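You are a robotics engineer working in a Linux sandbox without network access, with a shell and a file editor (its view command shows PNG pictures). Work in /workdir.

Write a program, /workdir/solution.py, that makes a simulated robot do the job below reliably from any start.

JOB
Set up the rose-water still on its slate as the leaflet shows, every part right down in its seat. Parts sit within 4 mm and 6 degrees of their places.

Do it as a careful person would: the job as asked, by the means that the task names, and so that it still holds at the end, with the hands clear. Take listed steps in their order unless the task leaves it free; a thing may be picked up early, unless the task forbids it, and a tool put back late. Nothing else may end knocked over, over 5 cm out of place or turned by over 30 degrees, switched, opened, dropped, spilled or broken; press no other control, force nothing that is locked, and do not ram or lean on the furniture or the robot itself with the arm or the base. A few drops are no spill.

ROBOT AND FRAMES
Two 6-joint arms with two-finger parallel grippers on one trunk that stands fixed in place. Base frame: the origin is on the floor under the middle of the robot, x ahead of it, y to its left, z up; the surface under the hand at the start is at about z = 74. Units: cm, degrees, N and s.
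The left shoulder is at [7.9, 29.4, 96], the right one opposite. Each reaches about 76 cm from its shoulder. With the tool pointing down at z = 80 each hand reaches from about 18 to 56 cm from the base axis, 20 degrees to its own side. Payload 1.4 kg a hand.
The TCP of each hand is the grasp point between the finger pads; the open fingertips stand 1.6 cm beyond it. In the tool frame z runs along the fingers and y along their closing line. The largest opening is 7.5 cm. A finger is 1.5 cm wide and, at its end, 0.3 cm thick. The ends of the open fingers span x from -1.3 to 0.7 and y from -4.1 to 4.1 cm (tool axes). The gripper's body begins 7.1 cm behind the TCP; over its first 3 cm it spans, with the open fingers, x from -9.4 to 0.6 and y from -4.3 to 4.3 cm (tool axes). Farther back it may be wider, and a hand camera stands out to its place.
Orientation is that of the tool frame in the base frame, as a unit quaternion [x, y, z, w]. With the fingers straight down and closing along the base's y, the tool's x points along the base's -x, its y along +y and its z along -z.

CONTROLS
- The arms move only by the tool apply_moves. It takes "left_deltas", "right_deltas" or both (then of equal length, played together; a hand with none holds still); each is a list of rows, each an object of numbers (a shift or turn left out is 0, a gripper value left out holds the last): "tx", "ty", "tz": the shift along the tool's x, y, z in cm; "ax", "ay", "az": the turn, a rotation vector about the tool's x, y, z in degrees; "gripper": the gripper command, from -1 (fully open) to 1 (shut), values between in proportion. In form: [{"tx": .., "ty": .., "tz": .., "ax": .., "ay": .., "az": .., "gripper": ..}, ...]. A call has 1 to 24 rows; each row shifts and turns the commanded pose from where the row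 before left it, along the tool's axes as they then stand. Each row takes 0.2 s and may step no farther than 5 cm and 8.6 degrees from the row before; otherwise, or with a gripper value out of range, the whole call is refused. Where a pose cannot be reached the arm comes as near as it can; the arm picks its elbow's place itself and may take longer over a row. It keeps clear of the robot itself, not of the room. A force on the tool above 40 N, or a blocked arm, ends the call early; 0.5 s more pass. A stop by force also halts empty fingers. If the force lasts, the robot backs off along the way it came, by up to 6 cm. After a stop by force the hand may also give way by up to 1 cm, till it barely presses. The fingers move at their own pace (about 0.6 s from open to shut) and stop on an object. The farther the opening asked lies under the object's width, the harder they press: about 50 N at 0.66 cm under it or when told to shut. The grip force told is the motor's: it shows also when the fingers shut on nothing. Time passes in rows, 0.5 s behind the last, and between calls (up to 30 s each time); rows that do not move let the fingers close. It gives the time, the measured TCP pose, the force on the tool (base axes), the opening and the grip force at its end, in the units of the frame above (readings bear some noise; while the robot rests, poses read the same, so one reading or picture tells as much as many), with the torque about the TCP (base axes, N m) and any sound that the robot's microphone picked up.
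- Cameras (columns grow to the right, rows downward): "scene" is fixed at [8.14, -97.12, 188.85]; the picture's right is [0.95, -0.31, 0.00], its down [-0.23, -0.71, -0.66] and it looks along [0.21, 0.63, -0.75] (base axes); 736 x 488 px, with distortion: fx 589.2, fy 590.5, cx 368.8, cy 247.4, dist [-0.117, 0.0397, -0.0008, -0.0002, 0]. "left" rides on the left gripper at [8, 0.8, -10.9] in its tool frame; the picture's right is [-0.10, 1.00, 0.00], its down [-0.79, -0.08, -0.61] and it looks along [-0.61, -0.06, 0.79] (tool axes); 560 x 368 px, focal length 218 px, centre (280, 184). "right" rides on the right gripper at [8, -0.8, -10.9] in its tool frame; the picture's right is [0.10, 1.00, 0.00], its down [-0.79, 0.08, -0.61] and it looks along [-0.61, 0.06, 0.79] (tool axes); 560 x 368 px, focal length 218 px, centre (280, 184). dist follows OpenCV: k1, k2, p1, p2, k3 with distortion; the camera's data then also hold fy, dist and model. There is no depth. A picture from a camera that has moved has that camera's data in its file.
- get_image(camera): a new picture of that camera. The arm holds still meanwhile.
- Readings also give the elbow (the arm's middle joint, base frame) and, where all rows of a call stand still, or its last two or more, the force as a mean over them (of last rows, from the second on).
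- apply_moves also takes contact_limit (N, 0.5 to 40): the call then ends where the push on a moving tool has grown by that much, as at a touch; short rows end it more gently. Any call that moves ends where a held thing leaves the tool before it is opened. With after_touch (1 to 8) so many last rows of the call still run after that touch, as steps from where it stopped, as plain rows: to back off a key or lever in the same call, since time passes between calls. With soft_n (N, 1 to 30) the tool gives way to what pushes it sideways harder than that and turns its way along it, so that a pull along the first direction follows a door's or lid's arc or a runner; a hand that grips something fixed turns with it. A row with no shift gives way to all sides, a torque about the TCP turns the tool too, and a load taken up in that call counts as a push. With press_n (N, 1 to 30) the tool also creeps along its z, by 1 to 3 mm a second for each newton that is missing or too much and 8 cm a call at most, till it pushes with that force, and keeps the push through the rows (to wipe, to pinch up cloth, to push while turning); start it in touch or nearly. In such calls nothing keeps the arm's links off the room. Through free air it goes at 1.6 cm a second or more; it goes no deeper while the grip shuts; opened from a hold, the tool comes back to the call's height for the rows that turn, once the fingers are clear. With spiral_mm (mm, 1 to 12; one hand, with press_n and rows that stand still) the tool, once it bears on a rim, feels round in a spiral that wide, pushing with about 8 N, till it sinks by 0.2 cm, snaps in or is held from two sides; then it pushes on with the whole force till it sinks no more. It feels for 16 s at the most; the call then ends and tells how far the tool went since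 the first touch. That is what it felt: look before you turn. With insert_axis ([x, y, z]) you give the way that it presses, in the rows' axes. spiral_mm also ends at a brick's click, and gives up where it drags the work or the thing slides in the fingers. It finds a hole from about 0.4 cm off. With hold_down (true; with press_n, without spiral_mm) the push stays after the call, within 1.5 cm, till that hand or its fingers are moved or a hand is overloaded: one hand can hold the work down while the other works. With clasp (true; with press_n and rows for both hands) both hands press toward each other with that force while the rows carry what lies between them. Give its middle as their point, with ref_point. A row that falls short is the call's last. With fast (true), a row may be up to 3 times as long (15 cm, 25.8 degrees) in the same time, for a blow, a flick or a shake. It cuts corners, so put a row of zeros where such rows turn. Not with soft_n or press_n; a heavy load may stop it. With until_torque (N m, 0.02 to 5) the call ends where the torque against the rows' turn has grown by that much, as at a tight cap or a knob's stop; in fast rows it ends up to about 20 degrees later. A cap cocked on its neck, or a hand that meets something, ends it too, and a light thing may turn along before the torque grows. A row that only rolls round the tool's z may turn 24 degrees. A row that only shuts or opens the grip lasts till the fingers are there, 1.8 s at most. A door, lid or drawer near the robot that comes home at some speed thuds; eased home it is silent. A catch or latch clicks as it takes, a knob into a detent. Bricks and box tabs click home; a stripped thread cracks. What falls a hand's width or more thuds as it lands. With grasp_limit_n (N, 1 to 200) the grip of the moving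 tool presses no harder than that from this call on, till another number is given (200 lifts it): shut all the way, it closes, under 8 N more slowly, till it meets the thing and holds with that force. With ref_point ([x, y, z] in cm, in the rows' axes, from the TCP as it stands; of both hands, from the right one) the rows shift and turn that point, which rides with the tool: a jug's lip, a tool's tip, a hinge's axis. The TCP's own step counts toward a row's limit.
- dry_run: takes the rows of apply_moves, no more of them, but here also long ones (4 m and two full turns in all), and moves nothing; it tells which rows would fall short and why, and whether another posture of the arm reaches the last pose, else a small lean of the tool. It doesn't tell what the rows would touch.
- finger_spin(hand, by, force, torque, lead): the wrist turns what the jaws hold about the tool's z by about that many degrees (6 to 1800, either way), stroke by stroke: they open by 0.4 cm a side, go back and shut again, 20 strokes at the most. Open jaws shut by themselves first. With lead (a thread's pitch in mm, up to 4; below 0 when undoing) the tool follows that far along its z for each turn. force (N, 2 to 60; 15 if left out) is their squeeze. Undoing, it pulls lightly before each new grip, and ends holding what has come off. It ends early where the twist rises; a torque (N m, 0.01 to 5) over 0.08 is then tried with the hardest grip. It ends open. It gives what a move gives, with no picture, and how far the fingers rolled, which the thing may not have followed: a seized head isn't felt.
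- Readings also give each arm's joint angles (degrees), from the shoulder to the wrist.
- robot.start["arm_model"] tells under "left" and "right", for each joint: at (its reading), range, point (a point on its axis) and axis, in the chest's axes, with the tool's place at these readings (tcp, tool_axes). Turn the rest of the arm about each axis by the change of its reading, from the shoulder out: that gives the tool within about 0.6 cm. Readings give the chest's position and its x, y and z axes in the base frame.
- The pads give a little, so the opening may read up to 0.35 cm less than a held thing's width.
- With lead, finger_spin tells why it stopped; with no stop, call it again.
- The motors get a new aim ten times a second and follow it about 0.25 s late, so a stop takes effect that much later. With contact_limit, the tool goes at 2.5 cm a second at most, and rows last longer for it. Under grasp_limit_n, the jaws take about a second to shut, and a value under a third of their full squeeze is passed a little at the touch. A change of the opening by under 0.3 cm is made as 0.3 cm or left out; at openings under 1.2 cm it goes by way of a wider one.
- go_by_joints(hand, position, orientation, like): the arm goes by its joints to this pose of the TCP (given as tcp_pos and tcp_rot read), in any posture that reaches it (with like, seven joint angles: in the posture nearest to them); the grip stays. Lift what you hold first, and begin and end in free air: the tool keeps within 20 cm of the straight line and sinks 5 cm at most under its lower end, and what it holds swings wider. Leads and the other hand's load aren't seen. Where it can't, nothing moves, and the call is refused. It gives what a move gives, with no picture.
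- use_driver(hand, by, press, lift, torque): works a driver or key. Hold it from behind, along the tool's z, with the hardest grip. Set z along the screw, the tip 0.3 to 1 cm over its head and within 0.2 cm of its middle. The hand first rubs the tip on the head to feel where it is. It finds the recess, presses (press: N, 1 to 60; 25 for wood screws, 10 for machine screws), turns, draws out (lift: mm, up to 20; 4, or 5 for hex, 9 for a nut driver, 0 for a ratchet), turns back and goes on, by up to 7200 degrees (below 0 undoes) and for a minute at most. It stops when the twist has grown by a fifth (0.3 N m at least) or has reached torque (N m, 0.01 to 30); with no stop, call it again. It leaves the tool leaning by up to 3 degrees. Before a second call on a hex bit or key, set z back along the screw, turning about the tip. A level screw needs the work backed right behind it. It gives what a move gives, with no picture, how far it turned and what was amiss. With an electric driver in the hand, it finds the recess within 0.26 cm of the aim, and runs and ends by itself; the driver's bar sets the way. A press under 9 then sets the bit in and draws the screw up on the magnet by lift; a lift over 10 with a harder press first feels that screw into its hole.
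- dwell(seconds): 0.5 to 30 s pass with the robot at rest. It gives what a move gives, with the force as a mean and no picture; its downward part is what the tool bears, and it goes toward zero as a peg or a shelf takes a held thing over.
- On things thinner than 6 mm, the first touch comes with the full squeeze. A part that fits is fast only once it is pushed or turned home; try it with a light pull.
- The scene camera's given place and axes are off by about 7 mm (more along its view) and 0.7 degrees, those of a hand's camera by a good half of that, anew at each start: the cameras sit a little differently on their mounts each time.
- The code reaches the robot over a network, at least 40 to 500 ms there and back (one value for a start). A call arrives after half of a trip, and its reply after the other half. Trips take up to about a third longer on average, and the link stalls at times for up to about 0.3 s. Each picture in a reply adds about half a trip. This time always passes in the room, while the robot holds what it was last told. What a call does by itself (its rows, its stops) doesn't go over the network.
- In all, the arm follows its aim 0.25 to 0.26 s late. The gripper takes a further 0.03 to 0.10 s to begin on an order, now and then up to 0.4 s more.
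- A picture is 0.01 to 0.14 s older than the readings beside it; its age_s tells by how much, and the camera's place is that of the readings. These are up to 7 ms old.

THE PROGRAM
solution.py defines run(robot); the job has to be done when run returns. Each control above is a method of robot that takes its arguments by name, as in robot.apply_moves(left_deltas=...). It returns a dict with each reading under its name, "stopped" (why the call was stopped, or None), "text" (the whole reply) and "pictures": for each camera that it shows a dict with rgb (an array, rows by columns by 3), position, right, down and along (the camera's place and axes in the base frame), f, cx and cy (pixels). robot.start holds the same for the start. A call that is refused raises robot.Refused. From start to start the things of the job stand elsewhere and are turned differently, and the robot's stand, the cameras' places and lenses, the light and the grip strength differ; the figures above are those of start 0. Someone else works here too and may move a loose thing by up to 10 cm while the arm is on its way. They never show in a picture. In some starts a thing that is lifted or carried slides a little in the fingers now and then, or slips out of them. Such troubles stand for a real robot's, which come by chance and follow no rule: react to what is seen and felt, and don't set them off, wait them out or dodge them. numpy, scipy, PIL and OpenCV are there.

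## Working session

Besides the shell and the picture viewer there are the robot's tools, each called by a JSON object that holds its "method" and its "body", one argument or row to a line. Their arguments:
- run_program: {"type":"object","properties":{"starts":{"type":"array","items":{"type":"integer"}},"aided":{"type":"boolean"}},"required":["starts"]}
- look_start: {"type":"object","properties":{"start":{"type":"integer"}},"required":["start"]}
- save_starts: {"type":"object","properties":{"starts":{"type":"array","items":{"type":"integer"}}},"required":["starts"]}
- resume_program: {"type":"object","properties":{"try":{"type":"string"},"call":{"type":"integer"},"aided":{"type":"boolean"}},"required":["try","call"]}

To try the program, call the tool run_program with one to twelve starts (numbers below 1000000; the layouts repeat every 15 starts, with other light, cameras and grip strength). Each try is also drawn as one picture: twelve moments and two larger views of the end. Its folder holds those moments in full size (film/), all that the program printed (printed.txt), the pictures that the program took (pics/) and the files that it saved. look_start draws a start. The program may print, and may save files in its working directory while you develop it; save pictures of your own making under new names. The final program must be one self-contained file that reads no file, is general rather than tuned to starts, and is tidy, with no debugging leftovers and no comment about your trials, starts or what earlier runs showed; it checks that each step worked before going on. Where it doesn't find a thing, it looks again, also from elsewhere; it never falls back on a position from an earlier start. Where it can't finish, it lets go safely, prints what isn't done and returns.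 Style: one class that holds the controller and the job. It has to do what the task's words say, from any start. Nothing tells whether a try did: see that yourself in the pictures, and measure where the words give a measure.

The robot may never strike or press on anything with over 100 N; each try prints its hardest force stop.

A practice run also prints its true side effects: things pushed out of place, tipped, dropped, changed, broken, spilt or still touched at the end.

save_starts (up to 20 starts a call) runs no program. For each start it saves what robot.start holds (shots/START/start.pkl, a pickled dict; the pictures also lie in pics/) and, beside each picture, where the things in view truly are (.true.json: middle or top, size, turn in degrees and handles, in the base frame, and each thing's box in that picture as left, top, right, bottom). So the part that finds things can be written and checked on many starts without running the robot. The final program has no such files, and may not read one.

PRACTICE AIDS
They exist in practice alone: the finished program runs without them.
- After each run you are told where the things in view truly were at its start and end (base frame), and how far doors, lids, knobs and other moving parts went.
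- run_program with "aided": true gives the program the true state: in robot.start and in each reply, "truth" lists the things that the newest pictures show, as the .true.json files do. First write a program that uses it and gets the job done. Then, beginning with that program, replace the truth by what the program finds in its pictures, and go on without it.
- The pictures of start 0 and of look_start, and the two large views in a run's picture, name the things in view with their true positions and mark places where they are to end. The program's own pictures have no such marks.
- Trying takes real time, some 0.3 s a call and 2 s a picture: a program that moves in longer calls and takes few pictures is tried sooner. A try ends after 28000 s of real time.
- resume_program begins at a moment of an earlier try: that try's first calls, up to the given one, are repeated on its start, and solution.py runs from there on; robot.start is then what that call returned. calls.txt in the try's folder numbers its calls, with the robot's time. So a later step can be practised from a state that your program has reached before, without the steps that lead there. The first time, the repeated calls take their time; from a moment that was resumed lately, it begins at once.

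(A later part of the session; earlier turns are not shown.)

```bash
cd /workdir && cat src/k_job.py src/f_class.py
```

```text
    # ------------------------------------------------------------------------------------------------ handling

    def take(self, thing, plan):
        """Brings the open hand up to a part under its own camera and closes it."""
        arm = plan.arm
        self.open_to(arm, opening(plan.gap))
        self.travel(arm, self.joints_for(arm, pose(APPROACH * plan.way) @ self.place(thing) @ plan.grip))
        self.slacken(thing, 1)
        start, axis = self.hand(arm), self.place(thing)[:3, 2]
        try:
            for far in (2, 0, 0, 0):
                self.confirm(thing, arm)
                for stray in self.strays():
                    raise Setback(f'the {stray.name} isn\'t where it was')
                if angle(axis, self.place(thing)[:3, 2]) > 14:
                    raise Setback(f'the {thing.name} lies otherwise than it seemed')
                goal = pose(-SNUG.get(thing.name, 0) * axis[2] * Z) @ self.place(thing) @ plan.grip
                if norm((self.hand(arm) - goal)[:3, 3]) < 0.25:
                    break
                self.glide(arm, pose(far * plan.way) @ goal, 0.6)
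            self.send(arm, [{'gripper': 1.0}], grasp_limit_n=SQUEEZE.get(thing.name, 45) * (0.4 if plan.rough else 1))
            if abs(arm.width + 0.1 - plan.gap) > 0.5 + 0.9 * plan.rough:
                thing.misses = 2
                raise Setback(f'the fingers missed the {thing.name}')
        except Setback:
            self.withdraw(arm, plan.gap, start)
            raise
        arm.gap = min(plan.gap, arm.width + 0.4)

    def pick(self, thing, plan):
        self.park(self.other(plan.arm))
        self.take(thing, plan)
        self.hand_over(thing, plan.arm)
        self.glide(plan.arm, pose(plan.rise * Z) @ self.hand(plan.arm), 0.8)
        self.check_hold(thing)

    def pass_on(self, thing, plan):
        """Has the other hand take a held part over in the air and seat it."""
        giver = thing.holder
        if giver is not plan.arm:
            self.travel(giver, self.joints_for(giver, plan.target @ inv(thing.T)))
            self.check_hold(thing)
            self.take(thing, plan)
            self.hand_over(thing, plan.arm)
            self.withdraw(giver, giver.gap, self.hand(giver) @ pose(-APPROACH * Z))
            self.check_hold(thing)
            self.park(giver)
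        self.insert(thing)

    def withdraw(self, arm, gap, T):
        """Takes the strain off the joints, opens the fingers and draws the hand back to the pose T."""
        self.drive(arm, [arm.q - np.clip(arm.q - arm.aim, arm.lag @ [1, -0.5], arm.lag @ [1, 0.5])])
        self.open_to(arm, opening(gap))
        self.glide(arm, T, 0.7)

    def release(self, thing, way):
        arm = thing.holder
        self.hand_over(thing, None)
        self.withdraw(arm, arm.gap, pose(APPROACH * way) @ self.hand(arm))

    def check_hold(self, thing):
        """Measures anew how a thing sits in the fingers."""
        if thing.holder.width < thing.holder.gap - 0.8:
            raise Setback(f'the {thing.name} has slipped out')
        self.slacken(thing, 1)
        self.confirm(thing, thing.holder)

    def watch(self, helper, target, hands):
        """Puts the free hand's camera where it sees a place from across the view of the hand that works there."""
        arm = self.other(helper)
        others = np.vstack([self.other_balls(helper), *self.balls(arm, self.postures(arm, hands), 7, arm.held)[:, ::2]])
        across = target - (hands[0] @ arm.mount)[:3, 3]
        self.open_to(helper, 0.4)
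        for q in self.viewpoints(helper, target, [32, 22, 45, 58], [21, 26, 32, 40, 50], others, across)[:6]:
            path = self.route(helper, q)
            if path is not None:
                return self.follow(helper, path)

    def offset(self, thing):
        return (self.place(thing) - self.seat_pose(thing.name))[:3, 3]

    def insert(self, thing):
        """Takes a held part over its seat, feels it into each mouth, lets it down and lets go."""
        arm, step = thing.holder, STEPS[thing.name]
        helper, way = self.other(arm), self.delivery(thing, self.seat_pose(thing.name), step.clear)
        if not way:
            raise Setback(f'the {thing.name} can\'t be seated as it is held')

        def hand(height):
            return pose(height * Z) @ self.seat_pose(thing.name) @ way.spin @ inv(thing.T)

        def behold():
            self.slacken(thing, 0.25)
            for name in step.bearers:
                self.loosen(self.things[name], sigmas([0.03, 0.03, 0.003], 0.1) * (name != SLATE))
            self.confirm(thing, arm, helper)
            for base in self.shaken(thing):
                self.glide(arm, hand(step.clear), 0.5)
                raise Setback(f'the {base.name} seems to have left its seat')
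            return self.offset(thing)

        self.travel(arm, self.joints_for(arm, hand(step.clear)))
        self.check_hold(thing)
        top = step.mouths[0]
        self.watch(helper, self.seat_pose(thing.name)[:3, 3] + top * Z, [hand(0), hand(top + 1.7)])
        self.confirm(thing, helper)
        if self.racking:
            self.confirm(self.things[STEPPED], arm, helper)
        for mouth in step.mouths:
            depth = 0
            for _ in range(4):
                self.glide(arm, hand(mouth + 1.7), 0.5)
                self.glide(arm, hand(mouth + 0.8), 0.3)
                behold()
                self.glide(arm, hand(mouth + 0.3), 0.2)
                low = hand(mouth - (0.45 if depth > 0.1 else 0.25))
                self.glide(arm, low, 0.15, PUSH)
                for radius in RUBS:
                    if self.offset(thing)[2] > mouth - 0.35:
                        circle = pose(radius * ring(10)[np.arange(11) % 10]) @ low
                        self.follow(arm, self.postures(arm, circle), [PUSH] * len(circle))
                depth = mouth - behold()[2]
                if depth > 0.3:
                    break
            else:
                self.glide(arm, hand(step.clear), 0.5)
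                raise Setback(f'the {thing.name} won\'t go into its seat')
        centring = (self.seat_pose(thing.name, ideal=True) - self.seat_pose(thing.name))[:3, 3] * [1, 1, 0]
        self.glide(arm, pose(centring.clip(-0.2, 0.2)) @ hand(-0.05), 0.2, PUSH)
        self.release(thing, way.exit)
        self.put(thing, self.seat_pose(thing.name) @ way.spin, sigmas([0.15, 0.15, 0.3], [1.7, 1.7, 2.5]))
        self.confirm(thing, arm, helper)
        if not self.sits(thing):
            raise Setback(f'the {thing.name} doesn\'t sit right')

    def set_down(self, thing, T, steady):
        """Lays a held part on the table at the pose T; unless it is steady there, it has to be found anew."""
        arm, way = thing.holder, self.delivery(thing, T, LIFT)
        if not way:
            raise Setback(f'the {thing.name} can\'t be laid down as it is held')
        self.park(self.other(arm))
        self.travel(arm, self.joints_for(arm, pose(LIFT * Z) @ T @ way.spin @ inv(thing.T)))
        if thing.misses < 2:
            self.check_hold(thing)
        for height, speed, push in ((1, 0.6, None), (-0.1, 0.25, PUSH)):
            self.glide(arm, pose(height * Z) @ T @ way.spin @ inv(thing.T), speed, push)
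        self.release(thing, way.exit)
        thing.laid += 1
        self.put(thing, pose((T - thing.T)[2, 3] * Z) @ thing.T, self.standing(T, 0.4))
        if steady:
            self.confirm(thing, arm)
        else:
            thing.misses = 2

    def put_aside(self, thing):
        """Lays a held part down as its grip allows, best where the next grip can seat it; at worst it lets go low."""
        spots = sorted(self.spots(thing, True, self.world()), key=lambda spot: spot.cost + 3 * (not spot.steady))
        for height, choosy in ((0, True), (0, False), (0.8, False), (2, False)):
            for spot in spots:
                T = pose(height * Z) @ spot.T
                if self.delivery(thing, T, LIFT):
                    onward = choosy and spot.steady and self.seating(thing, T, LIFT)
                    if not choosy or onward and onward.cost < 9:
                        return self.set_down(thing, T, spot.steady and not height)
        turns = Rotation.from_quat(self.rng.normal(size=(1500 * bool(spots), 4))).as_matrix()
        leans = [touching(thing.body, R) for R in turns]
        for k, lean in enumerate(sorted(leans, key=lambda T: middle(thing, T)[2])):
            place = middle(thing, spots[k % len(spots)].T) - middle(thing, lean)
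            T = pose([*place[:2], TABLE + 0.3]) @ lean
            if self.delivery(thing, T, LIFT):
                return self.set_down(thing, T, False)
        raise Setback(f'there is nowhere to lay the {thing.name} down')

    def shove(self, rest, plan):
        """Pushes a rest along the table with a fingertip; the soft arm trails, so the push is measured and added to."""
        arm, start = plan.arm, inv(rest.T) @ plan.T
        self.park(self.other(arm))
        self.open_to(arm, 7.5)
        self.travel(arm, self.joints_for(arm, pose(APPROACH * Z) @ plan.T))
        for height in (2.5, 0):
            self.confirm(rest, arm)
            self.glide(arm, pose(height * Z) @ rest.T @ start, 0.6)
        self.shoved, goal, end = True, self.hand(arm), rest.T[:3, 3] + SHOVE * plan.way
        for _ in range(4):
            short, before = (end - rest.T[:3, 3]) @ plan.way, self.hand(arm)
            if short > 0.3:
                goal = pose(short * plan.way) @ goal
                self.glide(arm, goal, 0.3, PUSH)
                went = (self.hand(arm) - before)[:3, 3] @ plan.way
                self.put(rest, pose(0.8 * went * plan.way) @ rest.T, self.standing(rest.T, 0.6))
                self.confirm(rest, arm)
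        for shift in (-plan.way, APPROACH * Z):
            self.glide(arm, pose(shift) @ self.hand(arm), 0.6)

    def rake(self, thing, plan):
        """Hooks a part with the held pipe and draws it nearer; it then has to be found anew."""
        arm, pipe = plan.arm, self.things[PIPE]
        hook = pose(-middle(thing, thing.T)) @ plan.hook

        def hand(shift):
            return pose(middle(thing, thing.T) + shift) @ hook @ inv(pipe.T)

        self.travel(arm, self.joints_for(arm, hand(2 * LIFT * Z)))
        self.check_hold(pipe)
        for height in (LIFT, 0):
            self.confirm(thing, arm)
            self.glide(arm, hand(height * Z), 0.5)
        goals = [hand(shift - plan.draw * plan.out) for shift in (0, plan.out, plan.out + 2 * LIFT * Z)]
        thing.T, thing.misses = pose(-0.7 * plan.draw * plan.out) @ thing.T, 2
        for goal in goals:
            self.glide(arm, goal, 0.4, PUSH / 10)
        self.check_hold(pipe)

    def fetch(self, thing, plan):
        """Takes the pipe and rakes with it until a part that was out of reach can be gripped in an ordinary way."""
        self.seated = [name for name in self.seated if name != PIPE]
        self.pick(self.things[PIPE], plan)
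        for _ in range(5):
            if plan:
                self.rake(thing, plan)
                self.find_lost(thing)
                plan = thing.T is not None and not self.plan(thing, False) and self.raking(thing)

    def put_back(self, pipe):
        """Returns the pipe after its use as a hook: to its seat if that is ready, else to its rest."""
        self.racking = HELMET not in self.seated
        try:
            self.insert(pipe)
        finally:
            self.racking = False

    def recover(self, thing):
        """After a setback, finds out whether the hand still holds a part; if it can't tell how, it lays it down."""
        arm = thing.holder
        self.read(self.robot.dwell(seconds=0.5))
        try:
            self.check_hold(thing)
        except Setback:
            thing.misses = 2
            if arm.width > 0.35:
                return self.put_aside(thing)
            self.hand_over(thing, None)
            self.lose(thing)

    # ------------------------------------------------------------------------------------------------ the steps

    def sits(self, thing):
        """Whether a part is right down in its seat all round, and turned as it should be."""
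        step, off = STEPS[thing.name], inv(self.seat_pose(thing.name)) @ thing.T
        risen = (carry(off, thing.body.cloud) - thing.body.cloud)[:, 2].max()
        askew = abs(np.angle((off[0, 0] + 1j * off[1, 0]) ** step.turns, deg=True)) / max(step.turns, 1)
        aside = norm(carry(off, [step.mouths[0] * Z])[0, :2])
        return -0.6 < risen < 0.42 and aside < 0.6 and max(askew, angle(off[:3, 2], Z)) < 4.5

    def stand(self, thing):
        """Takes a seated part to stand upright on its base, which the pictures tell less exactly."""
        seat, misses = self.seat_pose(thing.name), thing.misses
        x, y = (inv(seat) @ thing.T)[:2, 0]
        self.put(thing, seat @ spin(np.degrees(np.arctan2(y, x))), sigmas([0.15, 0.15, 0.1], [0.4, 0.4, 1.5]))
        thing.misses = misses

    def bearers(self, thing):
        return [self.things[name] for name in STEPS[thing.name].bearers if name in self.seated]

    def shaken(self, thing):
        """The seated parts that are to bear this one, if pictures keep failing to show them in their seats."""
        return [base for base in self.bearers(thing) if base.misses > 4]

    def plan(self, thing, early):
        """A part's next move: to its seat if one grip will do, else to a spot for a new grip.

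        Before its turn a part is moved only if the still, as it grows, would put it out of reach.
        """
        world, best = self.world_before(thing.name), self.seating(thing, thing.T, self.rise(thing))
        if best and best.cost < 6:
            return None if early else best
        best = cheapest(best, self.staging(thing, world, world))
        if early:
            return None if best and best.cost < 6 else self.staging(thing, self.world(), world)
        relay = (thing.name == PIPE or not best) and self.relay(thing, world)
        if not (relay or best and best.total < 16):
            best = cheapest(best, self.staging(thing, world, world, leaning=True))
        return relay or best

    def last_resort(self, thing):
        """A makeshift grip on a part; if the drilled rest hems the part in, that is first shoved off, but only once."""
        pinch, rest = self.pinch(thing, self.world()), self.things[DRILLED]
        if rest.T is not None and not self.shoved and self.clearance(thing, thing.T, {DRILLED: rest.T}, 0) < 4:
            plan = self.clearing(thing, rest, pinch.cost - 4 if pinch else np.inf)
            if plan:
                self.shove(rest, plan)
                self.slacken(thing, 2)
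                self.confirm(thing, plan.arm)
                return self.plan(thing, False) or self.pinch(thing, self.world())
        return pinch

    def move(self, thing, early=False):
        """Seats a part, or only brings it within reach for later; tries again after setbacks.

        If a part that is to bear it has left its seat, that part counts as not seated again and this one waits.
        """
        snags = blanks = 0
        pipe = self.things[PIPE]
        for _ in range(15):
            try:
                for held in filter(None, [arm.held for arm in self.arms]):
                    self.recover(held)
                if pipe.holder and thing is not pipe:
                    (self.put_aside if snags > 1 or self.things[STEPPED].T is None else self.put_back)(pipe)
                if not early and STEPS[thing.name].base not in self.seated + [SLATE]:
                    return
                if not thing.holder:
                    self.find_lost(None if early else thing)
                    if thing.T is None:
                        break
                    if not early and not self.shaken(thing) and self.sits(thing):
                        self.stand(thing)
                        return self.seated.append(thing.name)
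                    if self.shaken(thing) and norm(self.offset(thing)) > 4:
                        return self.seated.remove(self.shaken(thing)[0].name)
                    plan, snags = self.plan(thing, early), 0
                    raking = not plan and not (early and self.graspable(thing)) and self.raking(thing)
                    if raking:
                        self.fetch(thing, raking)
                        continue
                    plan = plan or not early and self.last_resort(thing)
                    if not plan:
                        blanks += 1
                        if early or blanks > 2:
                            break
                        thing.misses = 2
                        raise Setback(f'no grip suits the {thing.name} as it seems to lie')
                    self.pick(thing, plan)
                (self.put_aside if snags > 1 or self.shaken(thing) else plan.finish)(thing)
                if early:
                    return
            except Setback as setback:
                print(f'Setback: {setback}.')
                snags += 1
                for base in self.bearers(thing):
                    self.stand(base)
        if not early or thing.holder or pipe.holder:
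            raise Setback(f'the {thing.name} could not be {"found" if thing.T is None else "seated"}')

    def stand_back(self):
        """Lays down what is still held and takes both hands away."""
        for arm in self.arms:
            try:
                if arm.held:
                    self.put_aside(arm.held)
                self.park(arm)
            except Setback as setback:
                print(f'Setback: {setback}.')

    def undone(self):
        return [name for name in STEPS if name not in self.seated]

    def work(self):
        try:
            self.survey()
            for name in STEPS:
                self.move(self.things[name], early=True)
            for _ in range(len(STEPS) + 6):
                for name in self.undone()[:1]:
                    self.move(self.things[name])
        except Exception as trouble:
            print(f'Giving up: {trouble}.')
        self.stand_back()
        print('Not seated: ' + ', '.join(self.undone()) + '.' if self.undone() else 'The still is set up.')

# ---------------------------------------------------------------------------------------------------- the job

def sigmas(shift, degrees):
    """The covariance of a twist with these spreads, given for all three axes or for each."""
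    return np.diag(np.r_[np.broadcast_to(shift, 3), np.radians(np.broadcast_to(degrees, 3))] ** 2)


ARM_ERRORS = [np.diag(np.radians([0.8, 0.8, 0.8, 3.5, 3.5, 2.5]) ** 2),
              np.diag(np.radians([0.05, 0.06, 0.1, 0.5, 0.7, 0.3]) ** 2),
              sigmas(0.9, 0.9), sigmas(0.07, 0.22), sigmas(0.35, 0.45)]
WANDER = slice(18, 24)


class Setback(Exception):
    """A step didn't go as planned."""


class StillBuilder:
    """Sees, plans and moves for the whole job."""

    def __init__(self, robot):
        self.robot = robot
        self.rng = np.random.default_rng(1)
        self.fingers = {side: make_finger(side) for side in (1, -1)}
        self.palm = solid(box('black', (-9.6, 1), (-6.4, 6.4), (-11, -6)))
        self.things = {name: Record(name=name, body=body, T=None, holder=None, misses=0, laid=0,
                                    at=slice(6 * i, 6 * i + 6))
                       for i, (name, body) in enumerate(make_bodies().items(), 10)}
        for name in STEPS:
            self.things[name].grips = make_grips(name, self.things[name].body)
        self.arms = [Record(name=name, side=side, root=np.array([6, 30 * side, 96.0]), at=slice(at, at + 30),
                            held=None, gap=0, table=[], seen_at=np.eye(4), lag=np.c_[np.zeros(6), DRAG],
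                            lag_doubt=np.array([np.diag([1, s ** 2]) for s in DRAG_SPREAD]))
                     for name, side, at in (('left', 1, 0), ('right', -1, 30))]
        self.x = np.zeros(60 + 6 * len(self.things))
        self.P = block_diag(*ARM_ERRORS * 2, np.zeros((len(self.x) - 60,) * 2))
        self.seated, self.inland, self.lost = [], None, {}
        self.shoved = self.racking = False
        self.read(robot.start)
        for arm in self.arms:
            arm.aim = arm.q
            arm.mount = inv(forward(arm, arm.q)[0]) @ self.camera_reading(robot.start['pictures'][arm.name])

    # ------------------------------------------------------------------------------------------ what is known
    # The state holds five sixes for each arm (joint offsets, joint give under load, the base's place, a slowly
    # wandering rest and the camera's mount) and a twist for each thing, which rides with the hand that holds it.

    def read(self, reply):
        for arm in self.arms:
            turned = Rotation.from_quat(reply[arm.name + '_tcp_rot']).as_matrix()
            arm.q = backward(arm, pose(reply[arm.name + '_tcp_pos'], turned))
            if np.isnan(arm.q).any():
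                arm.q = np.delete(np.array(reply[arm.name + '_joint angles'], float), 2)
            arm.width = reply[arm.name + '_grip_width']
        return reply

    @staticmethod
    def camera_reading(picture):
        axes = np.array([picture['right'], picture['down'], picture['along']], float).T
        return pose(picture['position'], Rotation.from_matrix(axes).as_matrix())

    def other(self, arm):
        return self.arms[arm is self.arms[0]]

    def posture(self, arm, q):
        """The hand's true pose at joint readings q, and the true points and axes of the joints."""
        offsets, give, base, wander, _ = self.x[arm.at].reshape(5, 6)
        T, points, axes = forward(arm, q + np.degrees(offsets + give * burden(arm, q)))
        base = twist(base, arm.root)
        return base @ T @ twist(wander), carry(base, points), axes

    def hand(self, arm):
        return self.posture(arm, arm.q)[0]

    def joints_for(self, arm, T):
        """The joint readings at which the hand truly has the poses T."""
        offsets, give, base, wander, _ = self.x[arm.at].reshape(5, 6)
        q = backward(arm, inv(twist(base, arm.root)) @ T @ inv(twist(wander)))
        q = np.where(q[..., 2:3] > FOREARM_BEND + 7, q, np.nan) - np.degrees(offsets)
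        return q - np.degrees(give * burden(arm, q))

    def hand_link(self, arm, q):
        """The hand's pose, and its twist in the base frame for each change of the state."""
        T, points, axes = self.posture(arm, q)
        joints = np.c_[np.cross(points, axes), axes].T
        A = np.zeros((6, len(self.x)))
        A[:, arm.at][:, :24] = np.hstack([joints, joints * burden(arm, q), adjoint(pose(arm.root)), adjoint(T)])
        return T, A

    def linked(self, parent, T, at):
        """The pose and twists of something that sits at T on a parent, with its own twist in the state."""
        T, A = parent[0] @ T @ twist(self.x[at]), parent[1].copy()
        A[:, at] = adjoint(T)
        return T, A

    def parent_link(self, arm):
        return self.hand_link(arm, arm.q) if arm else (np.eye(4), np.zeros((6, len(self.x))))

    def place(self, thing):
        return self.hand(thing.holder) @ thing.T if thing.holder else thing.T

    def settle_state(self):
        for thing in self.things.values():
            if thing.T is not None:
                thing.T = thing.T @ twist(self.x[thing.at])
            self.x[thing.at] = 0

    def belief(self):
        """A copy of the whole estimate, to go back to."""
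        return self.x.copy(), self.P.copy(), [t.T for t in self.things.values()], [arm.seen_at for arm in self.arms]

    def believe(self, belief):
        self.x, self.P = belief[0].copy(), belief[1].copy()
        for thing, T in zip(self.things.values(), belief[2]):
            thing.T = T
        for arm, T in zip(self.arms, belief[3]):
            arm.seen_at = T

    def put(self, thing, T, covariance):
        """Starts a thing's estimate afresh."""
        thing.T, thing.misses = T, 0
        self.P[thing.at], self.P[:, thing.at] = 0, 0
        self.loosen(thing, covariance)

    def loosen(self, thing, covariance):
        self.P[thing.at, thing.at] += covariance

    def jolt(self, arm, scale):
        """Allows for the play in an arm's joints, which a touch shifts without the readings showing it."""
        self.P[arm.at, arm.at][WANDER, WANDER] += sigmas(0.08, 0.25) * scale ** 2

    def hand_over(self, thing, arm):
        """From now on the thing rides with that arm's hand, or with none."""
        T, A = self.linked(self.parent_link(thing.holder), thing.T, thing.at)
        parent = self.parent_link(arm)
        F = np.eye(len(self.x))
        F[thing.at] = adjoint(inv(T)) @ (A - parent[1])
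        self.P = F @ self.P @ F.T
        for hand in filter(None, (thing.holder, arm)):
            hand.held = thing if hand is arm else None
            hand.lag_doubt[:, 0, 0] += 0.1
        thing.T, thing.holder = inv(parent[0]) @ T, arm

    def learn(self, A, error, noise):
        """Takes in a measurement that is off by the error and changes by A with the state."""
        gain = self.P @ A.T @ inv(A @ self.P @ A.T + noise)
        self.x += gain @ error
        self.P = self.P - gain @ A @ self.P
```

```bash
cd /workdir && cat src/i_plan.py | head -c 29000
```

```text
    # ----------------------------------------------------------------------------------------------- planning

    def balls(self, arm, q, width, held=None):
        """The balls of an arm in the base frame, for one posture or many; those of a held thing come last."""
        T, joints, _ = self.posture(arm, q)
        sets = [hand_balls(arm.side, width)]
        if held is not None:
            points = held.body.cloud[spread(held.body.cloud, 1.1)]
            sets.append(np.c_[carry(held.T, points), np.tile([0.15, 0.6], (len(points), 1))])
        sets = [np.concatenate([carry(T, b[:, :3]), np.broadcast_to(b[:, 3:], q.shape[:-1] + (len(b), 2))], -1)
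                for b in sets]
        return np.concatenate([sets[0], link_balls(joints)] + sets[1:], -2)

    def world(self, *without):
        """The poses of the things that stand free, but for those named."""
        return {name: t.T for name, t in self.things.items() if not (t.T is None or t.holder or name in without)}

    def free_space(self, points, world, others=None, table=TABLE):
        """How far points are from the table, the robot's beam, the things of a world and some other balls."""
        flat = points.reshape(-1, 3)
        d = np.where(flat[:, 0] > 25, flat[:, 2] - table, box_distance(flat, [25, -99, 0], [200, 99, table]))
        d = np.minimum(d, box_distance(flat, [-30, -45, 0], [15, 45, 91]))
        low, high = flat.min(0, initial=999), flat.max(0, initial=-999)
        for name, T in world.items():
            body = self.things[name].body
            if box_distance(carry(T, [body.centre])[0], low, high) < body.radius + 9:
                local = carry(inv(T), flat)
                bound = box_distance(local, body.low, body.high)
                near = bound < np.minimum(d, 8)
                bound[near] = body.distance(local[near])
                d = np.minimum(d, bound)
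        if others is not None:
            near = box_distance(flat, others[:, :3].min(0), others[:, :3].max(0)) < 20
            d[near] = np.minimum(d[near], ball_distance(flat[near], others))
        return d.reshape(points.shape[:-1])

    def gaps(self, arm, q, width, world, held=None, others=None):
        """For postures q the gap round each ball of the arm, and the balls."""
        balls = self.balls(arm, q, width, held)
        gaps = self.free_space(balls[..., :3], world, None if others is None else others + ARMS_APART) - balls[..., 3]
        for link in (ARM_BALLS - 3, ARM_BALLS - 2, ARM_BALLS - 1):
            own = norm(balls[..., :3] - balls[..., link, None, :3], axis=-1) - balls[..., 3] - 4
            own[..., HAND_BALLS:ARM_BALLS] = np.inf
            gaps = np.minimum(gaps, own)
        return gaps, balls

    def headroom(self):
        """The height up to which a missing thing may reach."""
        return TABLE + max([min(2 * thing.body.radius + 1, 12) for thing in self.missing()], default=0)

    def other_balls(self, arm):
        other = self.other(arm)
        balls = self.balls(other, other.q, other.width, other.held)
        return balls[np.r_[0:FINGER_BALLS:5, FINGER_BALLS:ARM_BALLS, ARM_BALLS:len(balls):4]]

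    def tightness(self, arm, T, width, world, clash=np.inf):
        """The cost of the hand at the poses T with these openings; more than a brush of its fingers is a clash."""
        q = self.joints_for(arm, T)
        cost = np.where(np.isfinite(strain(q)), 0.0, np.inf)
        for w in np.unique(width):
            some = np.isfinite(cost) & (width == w)
            if some.any():
                gaps, balls = self.gaps(arm, q[some], w, world)
                worst = (gaps / balls[..., 4]).min(-1)
                fits = (gaps > np.where(np.arange(ARM_BALLS) < FINGER_BALLS, -0.2, 0.2 * balls[..., 4])).all(-1)
                toll = 5 * np.maximum(1 - worst, 0) ** 2 + np.maximum(1 - worst / 3, 0) + 15 * (worst < 0.2)
                cost[some] = toll + np.where(fits, 0, clash)
        return cost

    def reach_costs(self, arm, grips, T, rise, wanted=True):
        """The cost of each grip on a part at T for the arm's joints alone, there and so much higher."""
        hands = T @ grips.T
        cost = np.full(hands.shape[:2], np.inf)
        up, half = hands[..., 2, :], opening(grips.gap) / 2
        corners = ((8.6, 0, -11.7, 1.6), (0, 4, -8.5, 1.6), (0.6, half, 1.55, 0), (0, half, 1.55, 0),
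                   (0.7, half + 2.5, -6, 0))
        lowest = np.min([up @ [x, 0, z, 1] - abs(up[..., 1]) * y - room for x, y, z, room in corners], axis=0)
        some = wanted & np.isfinite(grips.cost) & (up[..., 2] < 0.3) & (lowest > TABLE)
        some &= (hands[..., :2, 2] * (hands[..., :2, 3] - arm.root[:2])).sum(-1) > -28
        cost[some] = sum(strain(self.joints_for(arm, pose(h * Z) @ hands[some])) for h in (0, rise)) / 2
        return cost + ((angle(hands[..., :3, 2], -Z) - 38) / 45) ** 2 + grips.cost / 2

    def grip_costs(self, arm, grips, T, rise, world, wanted=True):
        """The full cost of each grip on a part at T, and the way by which the open hand comes and goes."""
        name, cost = grips.name, self.reach_costs(arm, grips, T, rise, wanted)
        ways = np.zeros(cost.shape + (3,))
        width = np.broadcast_to(opening(grips.gap), cost.shape)
        hands, without, within = T @ grips.T, {k: v for k, v in world.items() if k != name}, {**world, name: T}
        shut = np.broadcast_to(grips.gap, cost.shape)
        for lift, gap, things, share in ((0, width, within, 1), (0, shut, without, 0.5),
                                         (rise / 2, shut, without, 0.3), (rise, shut, without, 0.3)):
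            some = np.isfinite(cost)
            cost[some] += share * self.tightness(arm, pose(lift * Z) @ hands[some], gap[some], things)
        some = np.isfinite(cost)
        options = np.array([unit(up * Z - back * hands[some][:, :3, 2]) for up, back in ((0, 1), (1, 1.001), (1, 0))])
        tight = np.array([np.max([self.tightness(arm, pose(far * way) @ hands[some], width[some], within) * share
                                  for far, share in ((1, 1), (2.5, 1), (APPROACH, 2))], axis=0) for way in options])
        cost[some] += tight.min(0) / 2
        ways[some] = options[tight.argmin(0), np.arange(some.sum())]
        return cost, ways

    def graspable(self, thing):
        world = self.world()
        return any(self.grip_costs(arm, thing.grips, thing.T, LIFT, world)[0].min() < np.inf for arm in self.arms)

    @staticmethod
    def fold(name, cost):
        """The least of the costs of grips that are alike by the part's symmetry."""
        return cost.reshape(STEPS[name].turns or SPINS, -1, cost.shape[1]).min(0)

    def transfer(self, name, source, target, world):
        """The best way to carry a part in one grip between two places, each a pose and the rise needed there."""
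        best, grips, copies = None, self.things[name].grips, STEPS[name].turns or SPINS
        for arm in self.arms:
            usable = np.isfinite(sum(self.fold(name, self.reach_costs(arm, grips, *end)) for end in (source, target)))
            ends = []
            for end in (source, target):
                ends.append(self.grip_costs(arm, grips, *end, world, np.tile(usable, (copies, 1))))
                usable = usable & np.isfinite(self.fold(name, ends[-1][0]))
            total = sum(self.fold(name, cost) for cost, _ in ends)
            if total.min() < (best.cost if best else np.inf):
                first, kind = np.unravel_index(total.argmin(), total.shape)
                cost, ways = ends[0]
                take = min(range(first, SPINS, len(total)), key=lambda i: cost[i, kind])
                best = Record(arm=arm, cost=total.min(), total=total.min(), grip=grips.T[take, kind],
                              gap=grips.gap[kind], rough=grips.rough[kind], way=ways[take, kind], rise=source[1],
                              finish=self.insert)
        return best

    def seating(self, thing, T, rise):
        """The best way to carry a part in one grip from the pose T to its seat when its turn has come."""
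        name = thing.name
        return self.transfer(name, (T, rise), (self.seat_pose(name), STEPS[name].clear), self.world_before(name))

    def delivery(self, thing, T, rise):
        """How a thing, as it sits in the hand, is best turned at the pose T, and the open hand's way out; or None."""
        spins = ALL_ROUND[::SPINS // (STEPS[thing.name].turns or SPINS)]
        grips = Record(name=thing.name, T=spins @ inv(thing.T), gap=np.array([thing.holder.gap]), cost=0)
        cost, ways = self.grip_costs(thing.holder, grips, T, rise, self.world())
        best = cost.argmin(), 0
        return Record(spin=spins[best], exit=ways[best], cost=cost[best]) if np.isfinite(cost[best]) else None

    def seat_pose(self, name, ideal=False):
        """Where a part is to end: in line with the slate, on its base as that stands, will stand or ideally would."""
        def under(base):
            known = base == SLATE or base in self.seated and not ideal
            return self.things[base].T if known else self.seat_pose(base, ideal)

        R = self.things[SLATE].T[:3, :3]
        if name == PIPE and self.racking:
            return self.things[STEPPED].T @ RACKED
        if name == PIPE:
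            a, b = carry(under(HELMET), [6.8 * Z])[0], carry(under(COIL), [11.8 * Z])[0]
            x = unit(b - a + 5 * R[:, 2])
            y = unit(np.cross(R[:, 2], x))
            return pose((a + b) / 2 - 3.7 * R[:, 2], np.c_[x, y, np.cross(x, y)])
        base, seat, mouth = under(STEPS[name].base), STEPS[name].seat, STEPS[name].mouths[-1]
        return pose(carry(base, [seat[:3, 3] + mouth * Z])[0] - mouth * R[:, 2], R)

    def world_before(self, name):
        """The poses of the free things as they will be when it is a part's turn."""
        earlier = list(STEPS)[:list(STEPS).index(name)]
        return {**self.world(), **{part: self.seat_pose(part) for part in earlier if part not in self.seated}}

    def spots(self, thing, leaning, *worlds):
        """Poses for leaving a part at roomy places on the table, each with a cost; it may be left leaning, to fall."""
        cells = CELLS[(self.inland > thing.body.radius + 4) & (CELLS[:, 0] < 64) & (CELLS[:, :2] % 2 == 0).all(1)]
        room = np.min([self.free_space(cells + h * Z, {k: T for k, T in world.items() if k != thing.name}, table=0)
                       for h in (1, 6, 11) for world in worlds], axis=0) - thing.body.radius
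        costs = np.maximum(6 - room, 0) / 2 + norm(cells - self.place(thing)[:3, 3], axis=1) / 60
        order = [i for i in np.argsort(costs) if room[i] > 1.5]
        order = [order[k] for k in sorted(spread(cells[order], 8))[:24]]
        return [Record(T=pose(cells[i]) @ spin(23 * k + a) @ s.T, cost=2.5 + costs[i] + s.cost, rest=s.rest,
                       steady=s.steady)
                for s in stances(thing.name, thing.body) if s.steady or leaning for k, i in enumerate(order)
                for a in range(0, 360, 60 if s.T[2, 2] < 0.99 or STEPS[thing.name].turns else 360)]

    def staging(self, thing, now, later, leaning=False):
        """The best first move of a part, in the world now, on a way by up to three spots to its seat later.

        The more often the part has been laid down, the more it costs to lay it the same way up once more.
        """
        def costs(T, rise, *worlds):
            each = [sum(self.grip_costs(arm, thing.grips, T, rise, world)[0] for world in worlds) / len(worlds)
                    if worlds else self.reach_costs(arm, thing.grips, T, rise) + 1 for arm in self.arms]
            row = np.ravel([self.fold(thing.name, cost) for cost in each])
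            return np.flatnonzero(np.isfinite(row)), row[np.isfinite(row)], len(row)

        def joined(holding):
            """For each spot the least sum of a grip's cost there and its given cost."""
            return np.array([(holding[grips] + cost).min(initial=np.inf) for grips, cost, _ in rows])

        def merged(rows, extras):
            """For each grip the least of its costs in some rows, each with an extra."""
            holding = np.full(rows[0][2], np.inf)
            for (grips, cost, _), extra in zip(rows, extras):
                holding[grips] = np.minimum(holding[grips], cost + extra)
            return holding

        source, spots = (thing.T, self.rise(thing)), self.spots(thing, leaning, now, later)
        first = merged([costs(*source, now)], [0])
        last = merged([costs(self.seat_pose(thing.name), STEPS[thing.name].clear, later)], [0])
        if not spots or np.isinf(first.min() + last.min()):
            return None
        rows, checked = [costs(spot.T, LIFT) for spot in spots], set()
        tolls, steady, rest = map(np.array, zip(*[(spot.cost, spot.steady, spot.rest) for spot in spots]))
        tolls += (2 * thing.laid + 6 * ~steady) * (abs(rest - thing.T[2, 2]) < 0.1)
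        while len(checked) < 60:
            holding = last
            for _ in range(3):
                onward = np.where(steady, joined(holding), np.inf)
                fallen = np.where(rest[:, None] == rest, onward, np.inf).min(1) + 4
                onward = np.where(steady, onward, fallen) + tolls
                holding = np.minimum(last, merged(rows, onward))
            totals = joined(first) + onward
            if len(checked) > 12 and min(totals[list(checked)]) < totals.min() + 3:
                totals[[i not in checked for i in range(len(spots))]] = np.inf
            best = totals.argmin()
            if np.isinf(totals[best]):
                return None
            if best in checked:
                plan = self.transfer(thing.name, source, (spots[best].T, LIFT), now)
                plan.total, plan.finish = totals[best], partial(self.set_down, T=spots[best].T, steady=steady[best])
                return plan
            rows[best] = costs(spots[best].T, LIFT, *([now] if later is now else [now, later]))
            checked.add(best)
        return None

    def relay(self, thing, world):
        """The best way for one hand to pick a part up and pass it in the air to the other, which can seat it."""
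        ends = (thing.T, self.rise(thing)), (self.seat_pose(thing.name), STEPS[thing.name].clear)
        grips, turns = thing.grips, Rotation.from_quat(self.rng.normal(size=(4000, 4))).as_matrix()
        places = pose(self.rng.uniform([33, -10, 92], [44, 10, 104], (len(turns), 3)), turns) @ pose(-thing.body.centre)
        plans = []
        for giver in self.arms:
            sides = []
            for arm, end in zip((giver, self.other(giver)), ends):
                cost, ways = self.grip_costs(arm, grips, *end, world)
                some = np.unravel_index(np.argsort(cost + 6 * self.rng.random(cost.shape), axis=None)[:50], cost.shape)
                hand = hand_balls(arm.side, 4)[FINGER_BALLS % 4::4]
                sides.append(Record(arm=arm, grip=grips.T[some], gap=grips.gap[some[1]], way=ways[some],
                                    cost=cost[some] + 2 * strain(self.joints_for(arm, places[:, None] @ grips.T[some])),
                                    hand=carry(grips.T[some], hand[:, :3]), size=hand[:, 3]))
            a, b = sides
            apart = (norm(a.hand[:, None, :, None] - b.hand[:, None], axis=-1) - a.size[:, None] - b.size).min((2, 3))
            total = a.cost[..., None] + b.cost[:, None] + np.where(apart > 6, 20 / apart, np.inf)
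            least = total.min((1, 2))
            for n in np.argsort(least)[:min(np.isfinite(least).sum(), 60)]:
                i, j = np.unravel_index(total[n].argmin(), apart.shape)
                take, seat = (Record(arm=s.arm, grip=s.grip[k], gap=s.gap[k], way=s.way[k], rough=False,
                                     cost=least[n], target=places[n]) for s, k in ((a, i), (b, j)))
                if self.can_meet(take, seat, {name: T for name, T in world.items() if name != thing.name}):
                    take.rise, take.finish = ends[0][1], partial(self.pass_on, plan=seat)
                    seat.way = -(seat.target @ seat.grip)[:3, 2]
                    plans.append(take)
                    break
        return min(plans, key=lambda plan: plan.cost, default=None)

    def can_meet(self, one, other, world):
        """Whether each of two hands has room to come to its grip, and to go, while the other is at its own."""
        for stays, moves in ((one, other), (other, one)):
            others = self.balls(stays.arm, self.joints_for(stays.arm, stays.target @ stays.grip), opening(stays.gap))
            arm, way = moves.arm, pose(-np.linspace(0, APPROACH + 1, 4)[:, None] * Z)
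            q = self.joints_for(arm, moves.target @ moves.grip @ way)
            if np.isinf(strain(q).sum()) or self.gaps(arm, q, opening(moves.gap), world, others=others)[0].min() < 1.5:
                return False
        return True

    def touches(self, arm, points):
        """Some random hand poses within reach that have the fingertips at one of the points."""
        heading = np.degrees(np.arctan2(*(points[0] - arm.root)[1::-1]))
        R = tool_turn(*self.rng.uniform([heading - 50, 0, -90], [heading + 50, 75, 90], (6000, 3)).T)
        T = pose(self.rng.choice(points, len(R)), R) @ pose(-1.2 * Z)
        return T[np.isfinite(strain(self.joints_for(arm, T)))][:200]

    def pinch(self, thing, world):
        """A makeshift grip on a part as it lies, bred from random hand poses; good only for laying it elsewhere."""
        points, plans = carry(thing.T, surface(thing.body, self.rng)), []
        for arm in self.arms:
            T = self.touches(arm, points)
            cost, gap, slope = np.full((3, len(T)), np.inf)
            for size in np.linspace(1, 0.1, 180 * bool(len(T))):
                varied = T @ twist(size * self.rng.normal(size=(len(T), 6)) * np.repeat([0.5, 0.1], 3))
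                span, centre, slip = pad_contacts(carry(inv(varied), points))
                varied = varied @ pose(centre[:, None] * Y)
                risk = slip / 2 + strain(self.joints_for(arm, varied))
                risk += self.tightness(arm, varied, opening(span.round()), world, 9)
                better = risk < cost
                T[better], gap[better], slope[better], cost[better] = (v[better] for v in (varied, span, slip, risk))
                order = np.argsort(cost)[np.arange(len(T)) % (len(T) - len(T) // 60)]
                T, gap, slope, cost = T[order], gap[order], slope[order], cost[order]
            safe = slope < 52
            if safe.any():
                grips = Record(name=thing.name, T=inv(thing.T) @ T[None, safe], gap=gap[safe], cost=slope[safe])
                cost, ways = (values[0] for values in self.grip_costs(arm, grips, thing.T, self.rise(thing), world))
                plans += [Record(arm=arm, cost=cost[i], grip=grips.T[0, i], gap=grips.gap[i], way=ways[i], rough=True,
                                 rise=self.rise(thing), finish=self.put_aside) for i in np.flatnonzero(cost < np.inf)]
        return min(plans, key=lambda plan: plan.cost, default=None)

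    def clearing(self, thing, rest, most):
        """The best short shove of an empty rest after which a pinch of a part beside it costs so much at most."""
        world, others, plans = self.world(), self.world(rest.name, thing.name), []
        for way in (X, -X, Y, -Y):
            moved, along = {**world, rest.name: rest.T @ pose(SHOVE * way)}, rest.T[:3, :3] @ way
            if min(self.clearance(rest, T, others, 0) for T in (rest.T, moved[rest.name])) < 0.8:
                continue
            pinch = self.clearance(rest, moved[rest.name], {thing.name: thing.T}, 0) > -0.3 and self.pinch(thing, moved)
            face = carry(rest.T, grid([-2, 0, 2], [1.7, 2.4]) @ [np.cross(Z, way), Z] - way * (rest.body.high + 1))
            for arm in self.arms if pinch and pinch.cost < most else ():
                T = np.vstack([self.touches(arm, face) @ pose(3.9 * side * Y) for side in (1, -1) * 20])
                cost, balls = strain(self.joints_for(arm, T)), hand_balls(arm.side, 7.5)
                for shift in np.vstack([np.outer([0, 0.5, 1], SHOVE * along), np.outer([0.5, 1], APPROACH * Z)]):
                    things = {**world, rest.name: pose(shift * [1, 1, 0]) @ rest.T}
                    cost += self.tightness(arm, pose(shift) @ T, np.full(len(T), 7.5), things)
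                    T, cost = T[cost < 15], cost[cost < 15]
                    room = self.free_space(carry(pose(shift) @ T, balls[:, :3]), others, table=0) - balls[:, 3]
                    cost += 12 * np.maximum(2.4 - room.min(1), 0) ** 2
                plans += [Record(arm=arm, cost=pinch.cost + c, T=hand, way=along) for c, hand in zip(cost, T) if c < 18]
        return min(plans, key=lambda plan: plan.cost, default=None)

    def hookings(self, thing, out, world):
        """For each way of holding the pipe as a hook, its best pose for meeting a part low and square from behind."""
        pipe, points = self.things[PIPE], carry(thing.T, surface(thing.body, self.rng, 300))
        start = pose(middle(thing, thing.T) * [1, 1, 0] + TABLE * Z, np.c_[out, np.cross(Z, out), Z])
        for hook in HOOKS:
            options = []
            for beyond, height in grid(np.arange(0, 8, 0.7), [0.8, 1.4, 2.2, 3.2, 5, 7.5]):
                T = start @ pose([beyond, 0, height]) @ hook
                if all(self.clearance(pipe, pose(h * Z) @ T, world) > 0.7 for h in (0, 1.5, 3, 6)):
                    gaps = np.array([pipe.body.distance(carry(inv(T), points + k * 0.3 * out)) for k in range(12)])
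                    for k in np.flatnonzero(gaps.min(1) < 0)[:1]:
                        i = gaps[k].argmin()
                        slant, above = 1 - (gaps[k - 1, i] - gaps[k, i]) / 0.3, points[i, 2] - TABLE
                        options.append(Record(T=T, total=height / 2 + 6 * slant + 0.3 * (above + beyond)))
            yield from filter(None, [cheapest(*options)])

    def raking(self, thing):
        """The best way to hook a far part with the pipe, taken or already held, and draw it toward the robot."""
        pipe, centre, plans = self.things[PIPE], middle(thing, thing.T), []
        home = min((arm.root for arm in self.arms), key=lambda root: norm(root - centre))
        need, others = norm((centre - home)[:2]) - EASY_REACH, self.world(PIPE, thing.name)
        for swerve in (0, -15, 15, -30, 30) if need > 0 and thing is not pipe and pipe.T is not None else ():
            out = turn(Z, swerve) @ unit((centre - home) * [1, 1, 0])
            shifts = pose(-np.outer(np.arange(2, need + 6, 2), out))
            free = np.cumprod([self.clearance(thing, shift @ thing.T, others, 0) > 1 for shift in shifts]).sum()
            for hooking in self.hookings(thing, out, self.world(PIPE)) if free > 2 else ():
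                if pipe.holder:
                    way = self.delivery(pipe, hooking.T, 2 * LIFT)
                    plan = way and Record(arm=pipe.holder, grip=inv(pipe.T), gap=pipe.holder.gap, total=way.cost)
                else:
                    plan = self.transfer(PIPE, (pipe.T, self.rise(pipe)), (hooking.T, 2 * LIFT), self.world())
                if plan:
                    poses = shifts[:free] @ hooking.T
                    tight = self.tightness(plan.arm, poses @ plan.grip, np.full(free, plan.gap), others)
                    clear = np.cumprod([t < 6 and self.clearance(pipe, T, others, 0) > 1 for t, T in zip(tight, poses)])
                    plan.hook, plan.out, plan.draw = hooking.T, out, 2 * clear.sum()
                    plan.total += hooking.total + abs(swerve) / 20 - 0.7 * plan.draw
                    plans.append(plan)
        return cheapest(*[plan for plan in plans if plan.draw > 4])

    def rise(self, thing):
        """How far a part has to be lifted straight up from where it is."""
        off = (thing.T - self.seat_pose(thing.name))[:3, 3]
        return max(LIFT, STEPS[thing.name].clear - off[2]) if norm(off[:2]) < 3 else LIFT

    def route(self, arm, goal):
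        """Postures, one for each row, that take the arm to the goal clear of everything; None if there are none."""
        world, others = self.world(), self.other_balls(arm)
        nodes = [arm.q, goal]
        for T in self.posture(arm, np.array(nodes))[0]:
            inward = unit((arm.root - T[:3, 3]) * [1, 1, 0])
            shifts = grid([0, 4, 9, 16, 26], [0, 7, 15, 25])[1:] @ [Z, inward]
            nodes += list(self.joints_for(arm, pose(np.vstack([shifts, -7 * T[:3, 2], -14 * T[:3, 2]])) @ T))
            nodes += list(self.joints_for(arm, np.array([
                pose(arm.root + turn(Z, a) @ [r, 0, z], tool_turn(a, angle(T[:3, 2], -Z)))
                for a in (-35, 0, 35) for r, z in ((27, 2), (36, 16))])))
        nodes = np.array([q for i, q in enumerate(nodes) if i < 2 or np.isfinite(strain(q))])
        gaps, balls = self.gaps(arm, nodes, arm.width, world, arm.held, others)
        room = gaps.min(1)
        keep = (room > 1) | (np.arange(len(nodes)) < 2)
        nodes, marks = nodes[keep], balls[keep][:, [0, HAND_BALLS - 3, HAND_BALLS], :3]
        lengths = norm(marks[:, None] - marks, axis=-1).max(-1) + 0.1 * abs(nodes[:, None] - nodes).max(-1)
        costs, tried = lengths * 1.4 + 3, {}
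        for attempt in range(150):
            if attempt == 45:
                costs *= [[1 if (i, j) in tried else 4 for j in range(len(nodes))] for i in range(len(nodes))]
            before = dijkstra(np.where(np.isfinite(costs), costs, 0), indices=0, return_predecessors=True)[1]
            chain = [1]
            while chain[0] > 0:
                chain.insert(0, before[chain[0]])
            if chain[0] < 0:
                return None
            legs = list(zip(chain, chain[1:]))
            if all(leg in tried for leg in legs):
                return self.pace(arm, *map(np.concatenate, zip(*[tried[leg] for leg in legs])))
            for i, j in set(legs) - set(tried):
                t = np.linspace(0, 1, int(lengths[i, j] / 1.2) + 3)
                path = nodes[i] + t[:, None] * (nodes[j] - nodes[i])
                gaps, balls = self.gaps(arm, path, arm.width, world, arm.held, others)
                gap, least = gaps.min(1), np.ones(len(t))
                for end, away in ((0, t), (1, 1 - t)):
                    if end in (i, j):
                        least = np.minimum(least, room[end] - 0.15 + 0.06 * away * lengths[i, j])
                low = (balls[..., 2] - balls[..., 3]).min(1)
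                toll = 1 + 12 * np.maximum(1 - gap / 4, 0) ** 2 + 0.6 * (low < TABLE + 14) + 8 * (low < self.headroom())
                costs[i, j] = lengths[i, j] * toll.mean() + 3 if (gap >= least).all() else np.inf
                tried[i, j] = path, gap
        return None

    def wriggle(self, arm):
        """Postures, found by a random tree of short runs, by which an arm works its way out of a tight place."""
        def room(q):
            return self.gaps(arm, q, arm.width, self.world(), arm.held, self.other_balls(arm))[0].min(-1)

        paths, step = [arm.q[None]], np.array([0.8, 1, 1.4, 2.2, 2.2, 3])
        least = min(room(arm.q) - 0.05, 0.7)
        for _ in range(150):
            ends = np.array([path[-1] for path in paths]) / step
            crowd = cKDTree(ends).query_ball_point(ends, 5, return_length=True) ** -2.0
            parents = [paths[i] for i in self.rng.choice(len(paths), 40, p=crowd / crowd.sum())]
            runs = np.array([path[-1] + np.outer(range(1, 6), self.rng.uniform(-step, step)) for path in parents])
            for path, run, gaps in zip(parents, runs, np.where(np.isfinite(strain(runs)), room(runs), -1)):
                free = np.cumprod(gaps > least).sum()
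                if free:
                    paths.append(np.vstack([path, run[:free]]))
                    if gaps[free - 1] > 4:
                        return paths[-1]
        return paths[0]

    @staticmethod
    def pace(arm, path, gap):
        """Spaces postures along a path for rows: slow where room is short and toward both ends."""
        T = forward(arm, path)[0]
        shift = norm(np.diff(T[:, :3, 3], axis=0), axis=1)
        swing = np.degrees(Rotation.from_matrix((inv(T[:-1]) @ T[1:])[:, :3, :3]).magnitude())
        run = np.cumsum(np.maximum(shift, swing * 0.55))
        speed = np.clip(np.minimum(0.8 * gap[1:], 0.9 + 0.35 * np.minimum(run, run[-1] - run)), 0.8, 3.2)
        rows = np.r_[0, np.cumsum(np.diff(run, prepend=0) / speed + 1e-6)]
        at = np.linspace(0, rows[-1], int(rows[-1]) + 2)[1:]
        return np.array([np.interp(at, rows, q) for q in path.T]).T

    def viewpoints(self, arm, target, elevations, distances, others, across=None):
        """Postures from which the camera has a free look at a point, best first; best across the given direction."""
        world = self.world()
        heading, elevation, far, aside = grid(np.arange(-120, 121, 12), elevations, distances, [-25, 0, 25]).T
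        R = tool_turn(heading + aside, 90 - elevation - 15)
```

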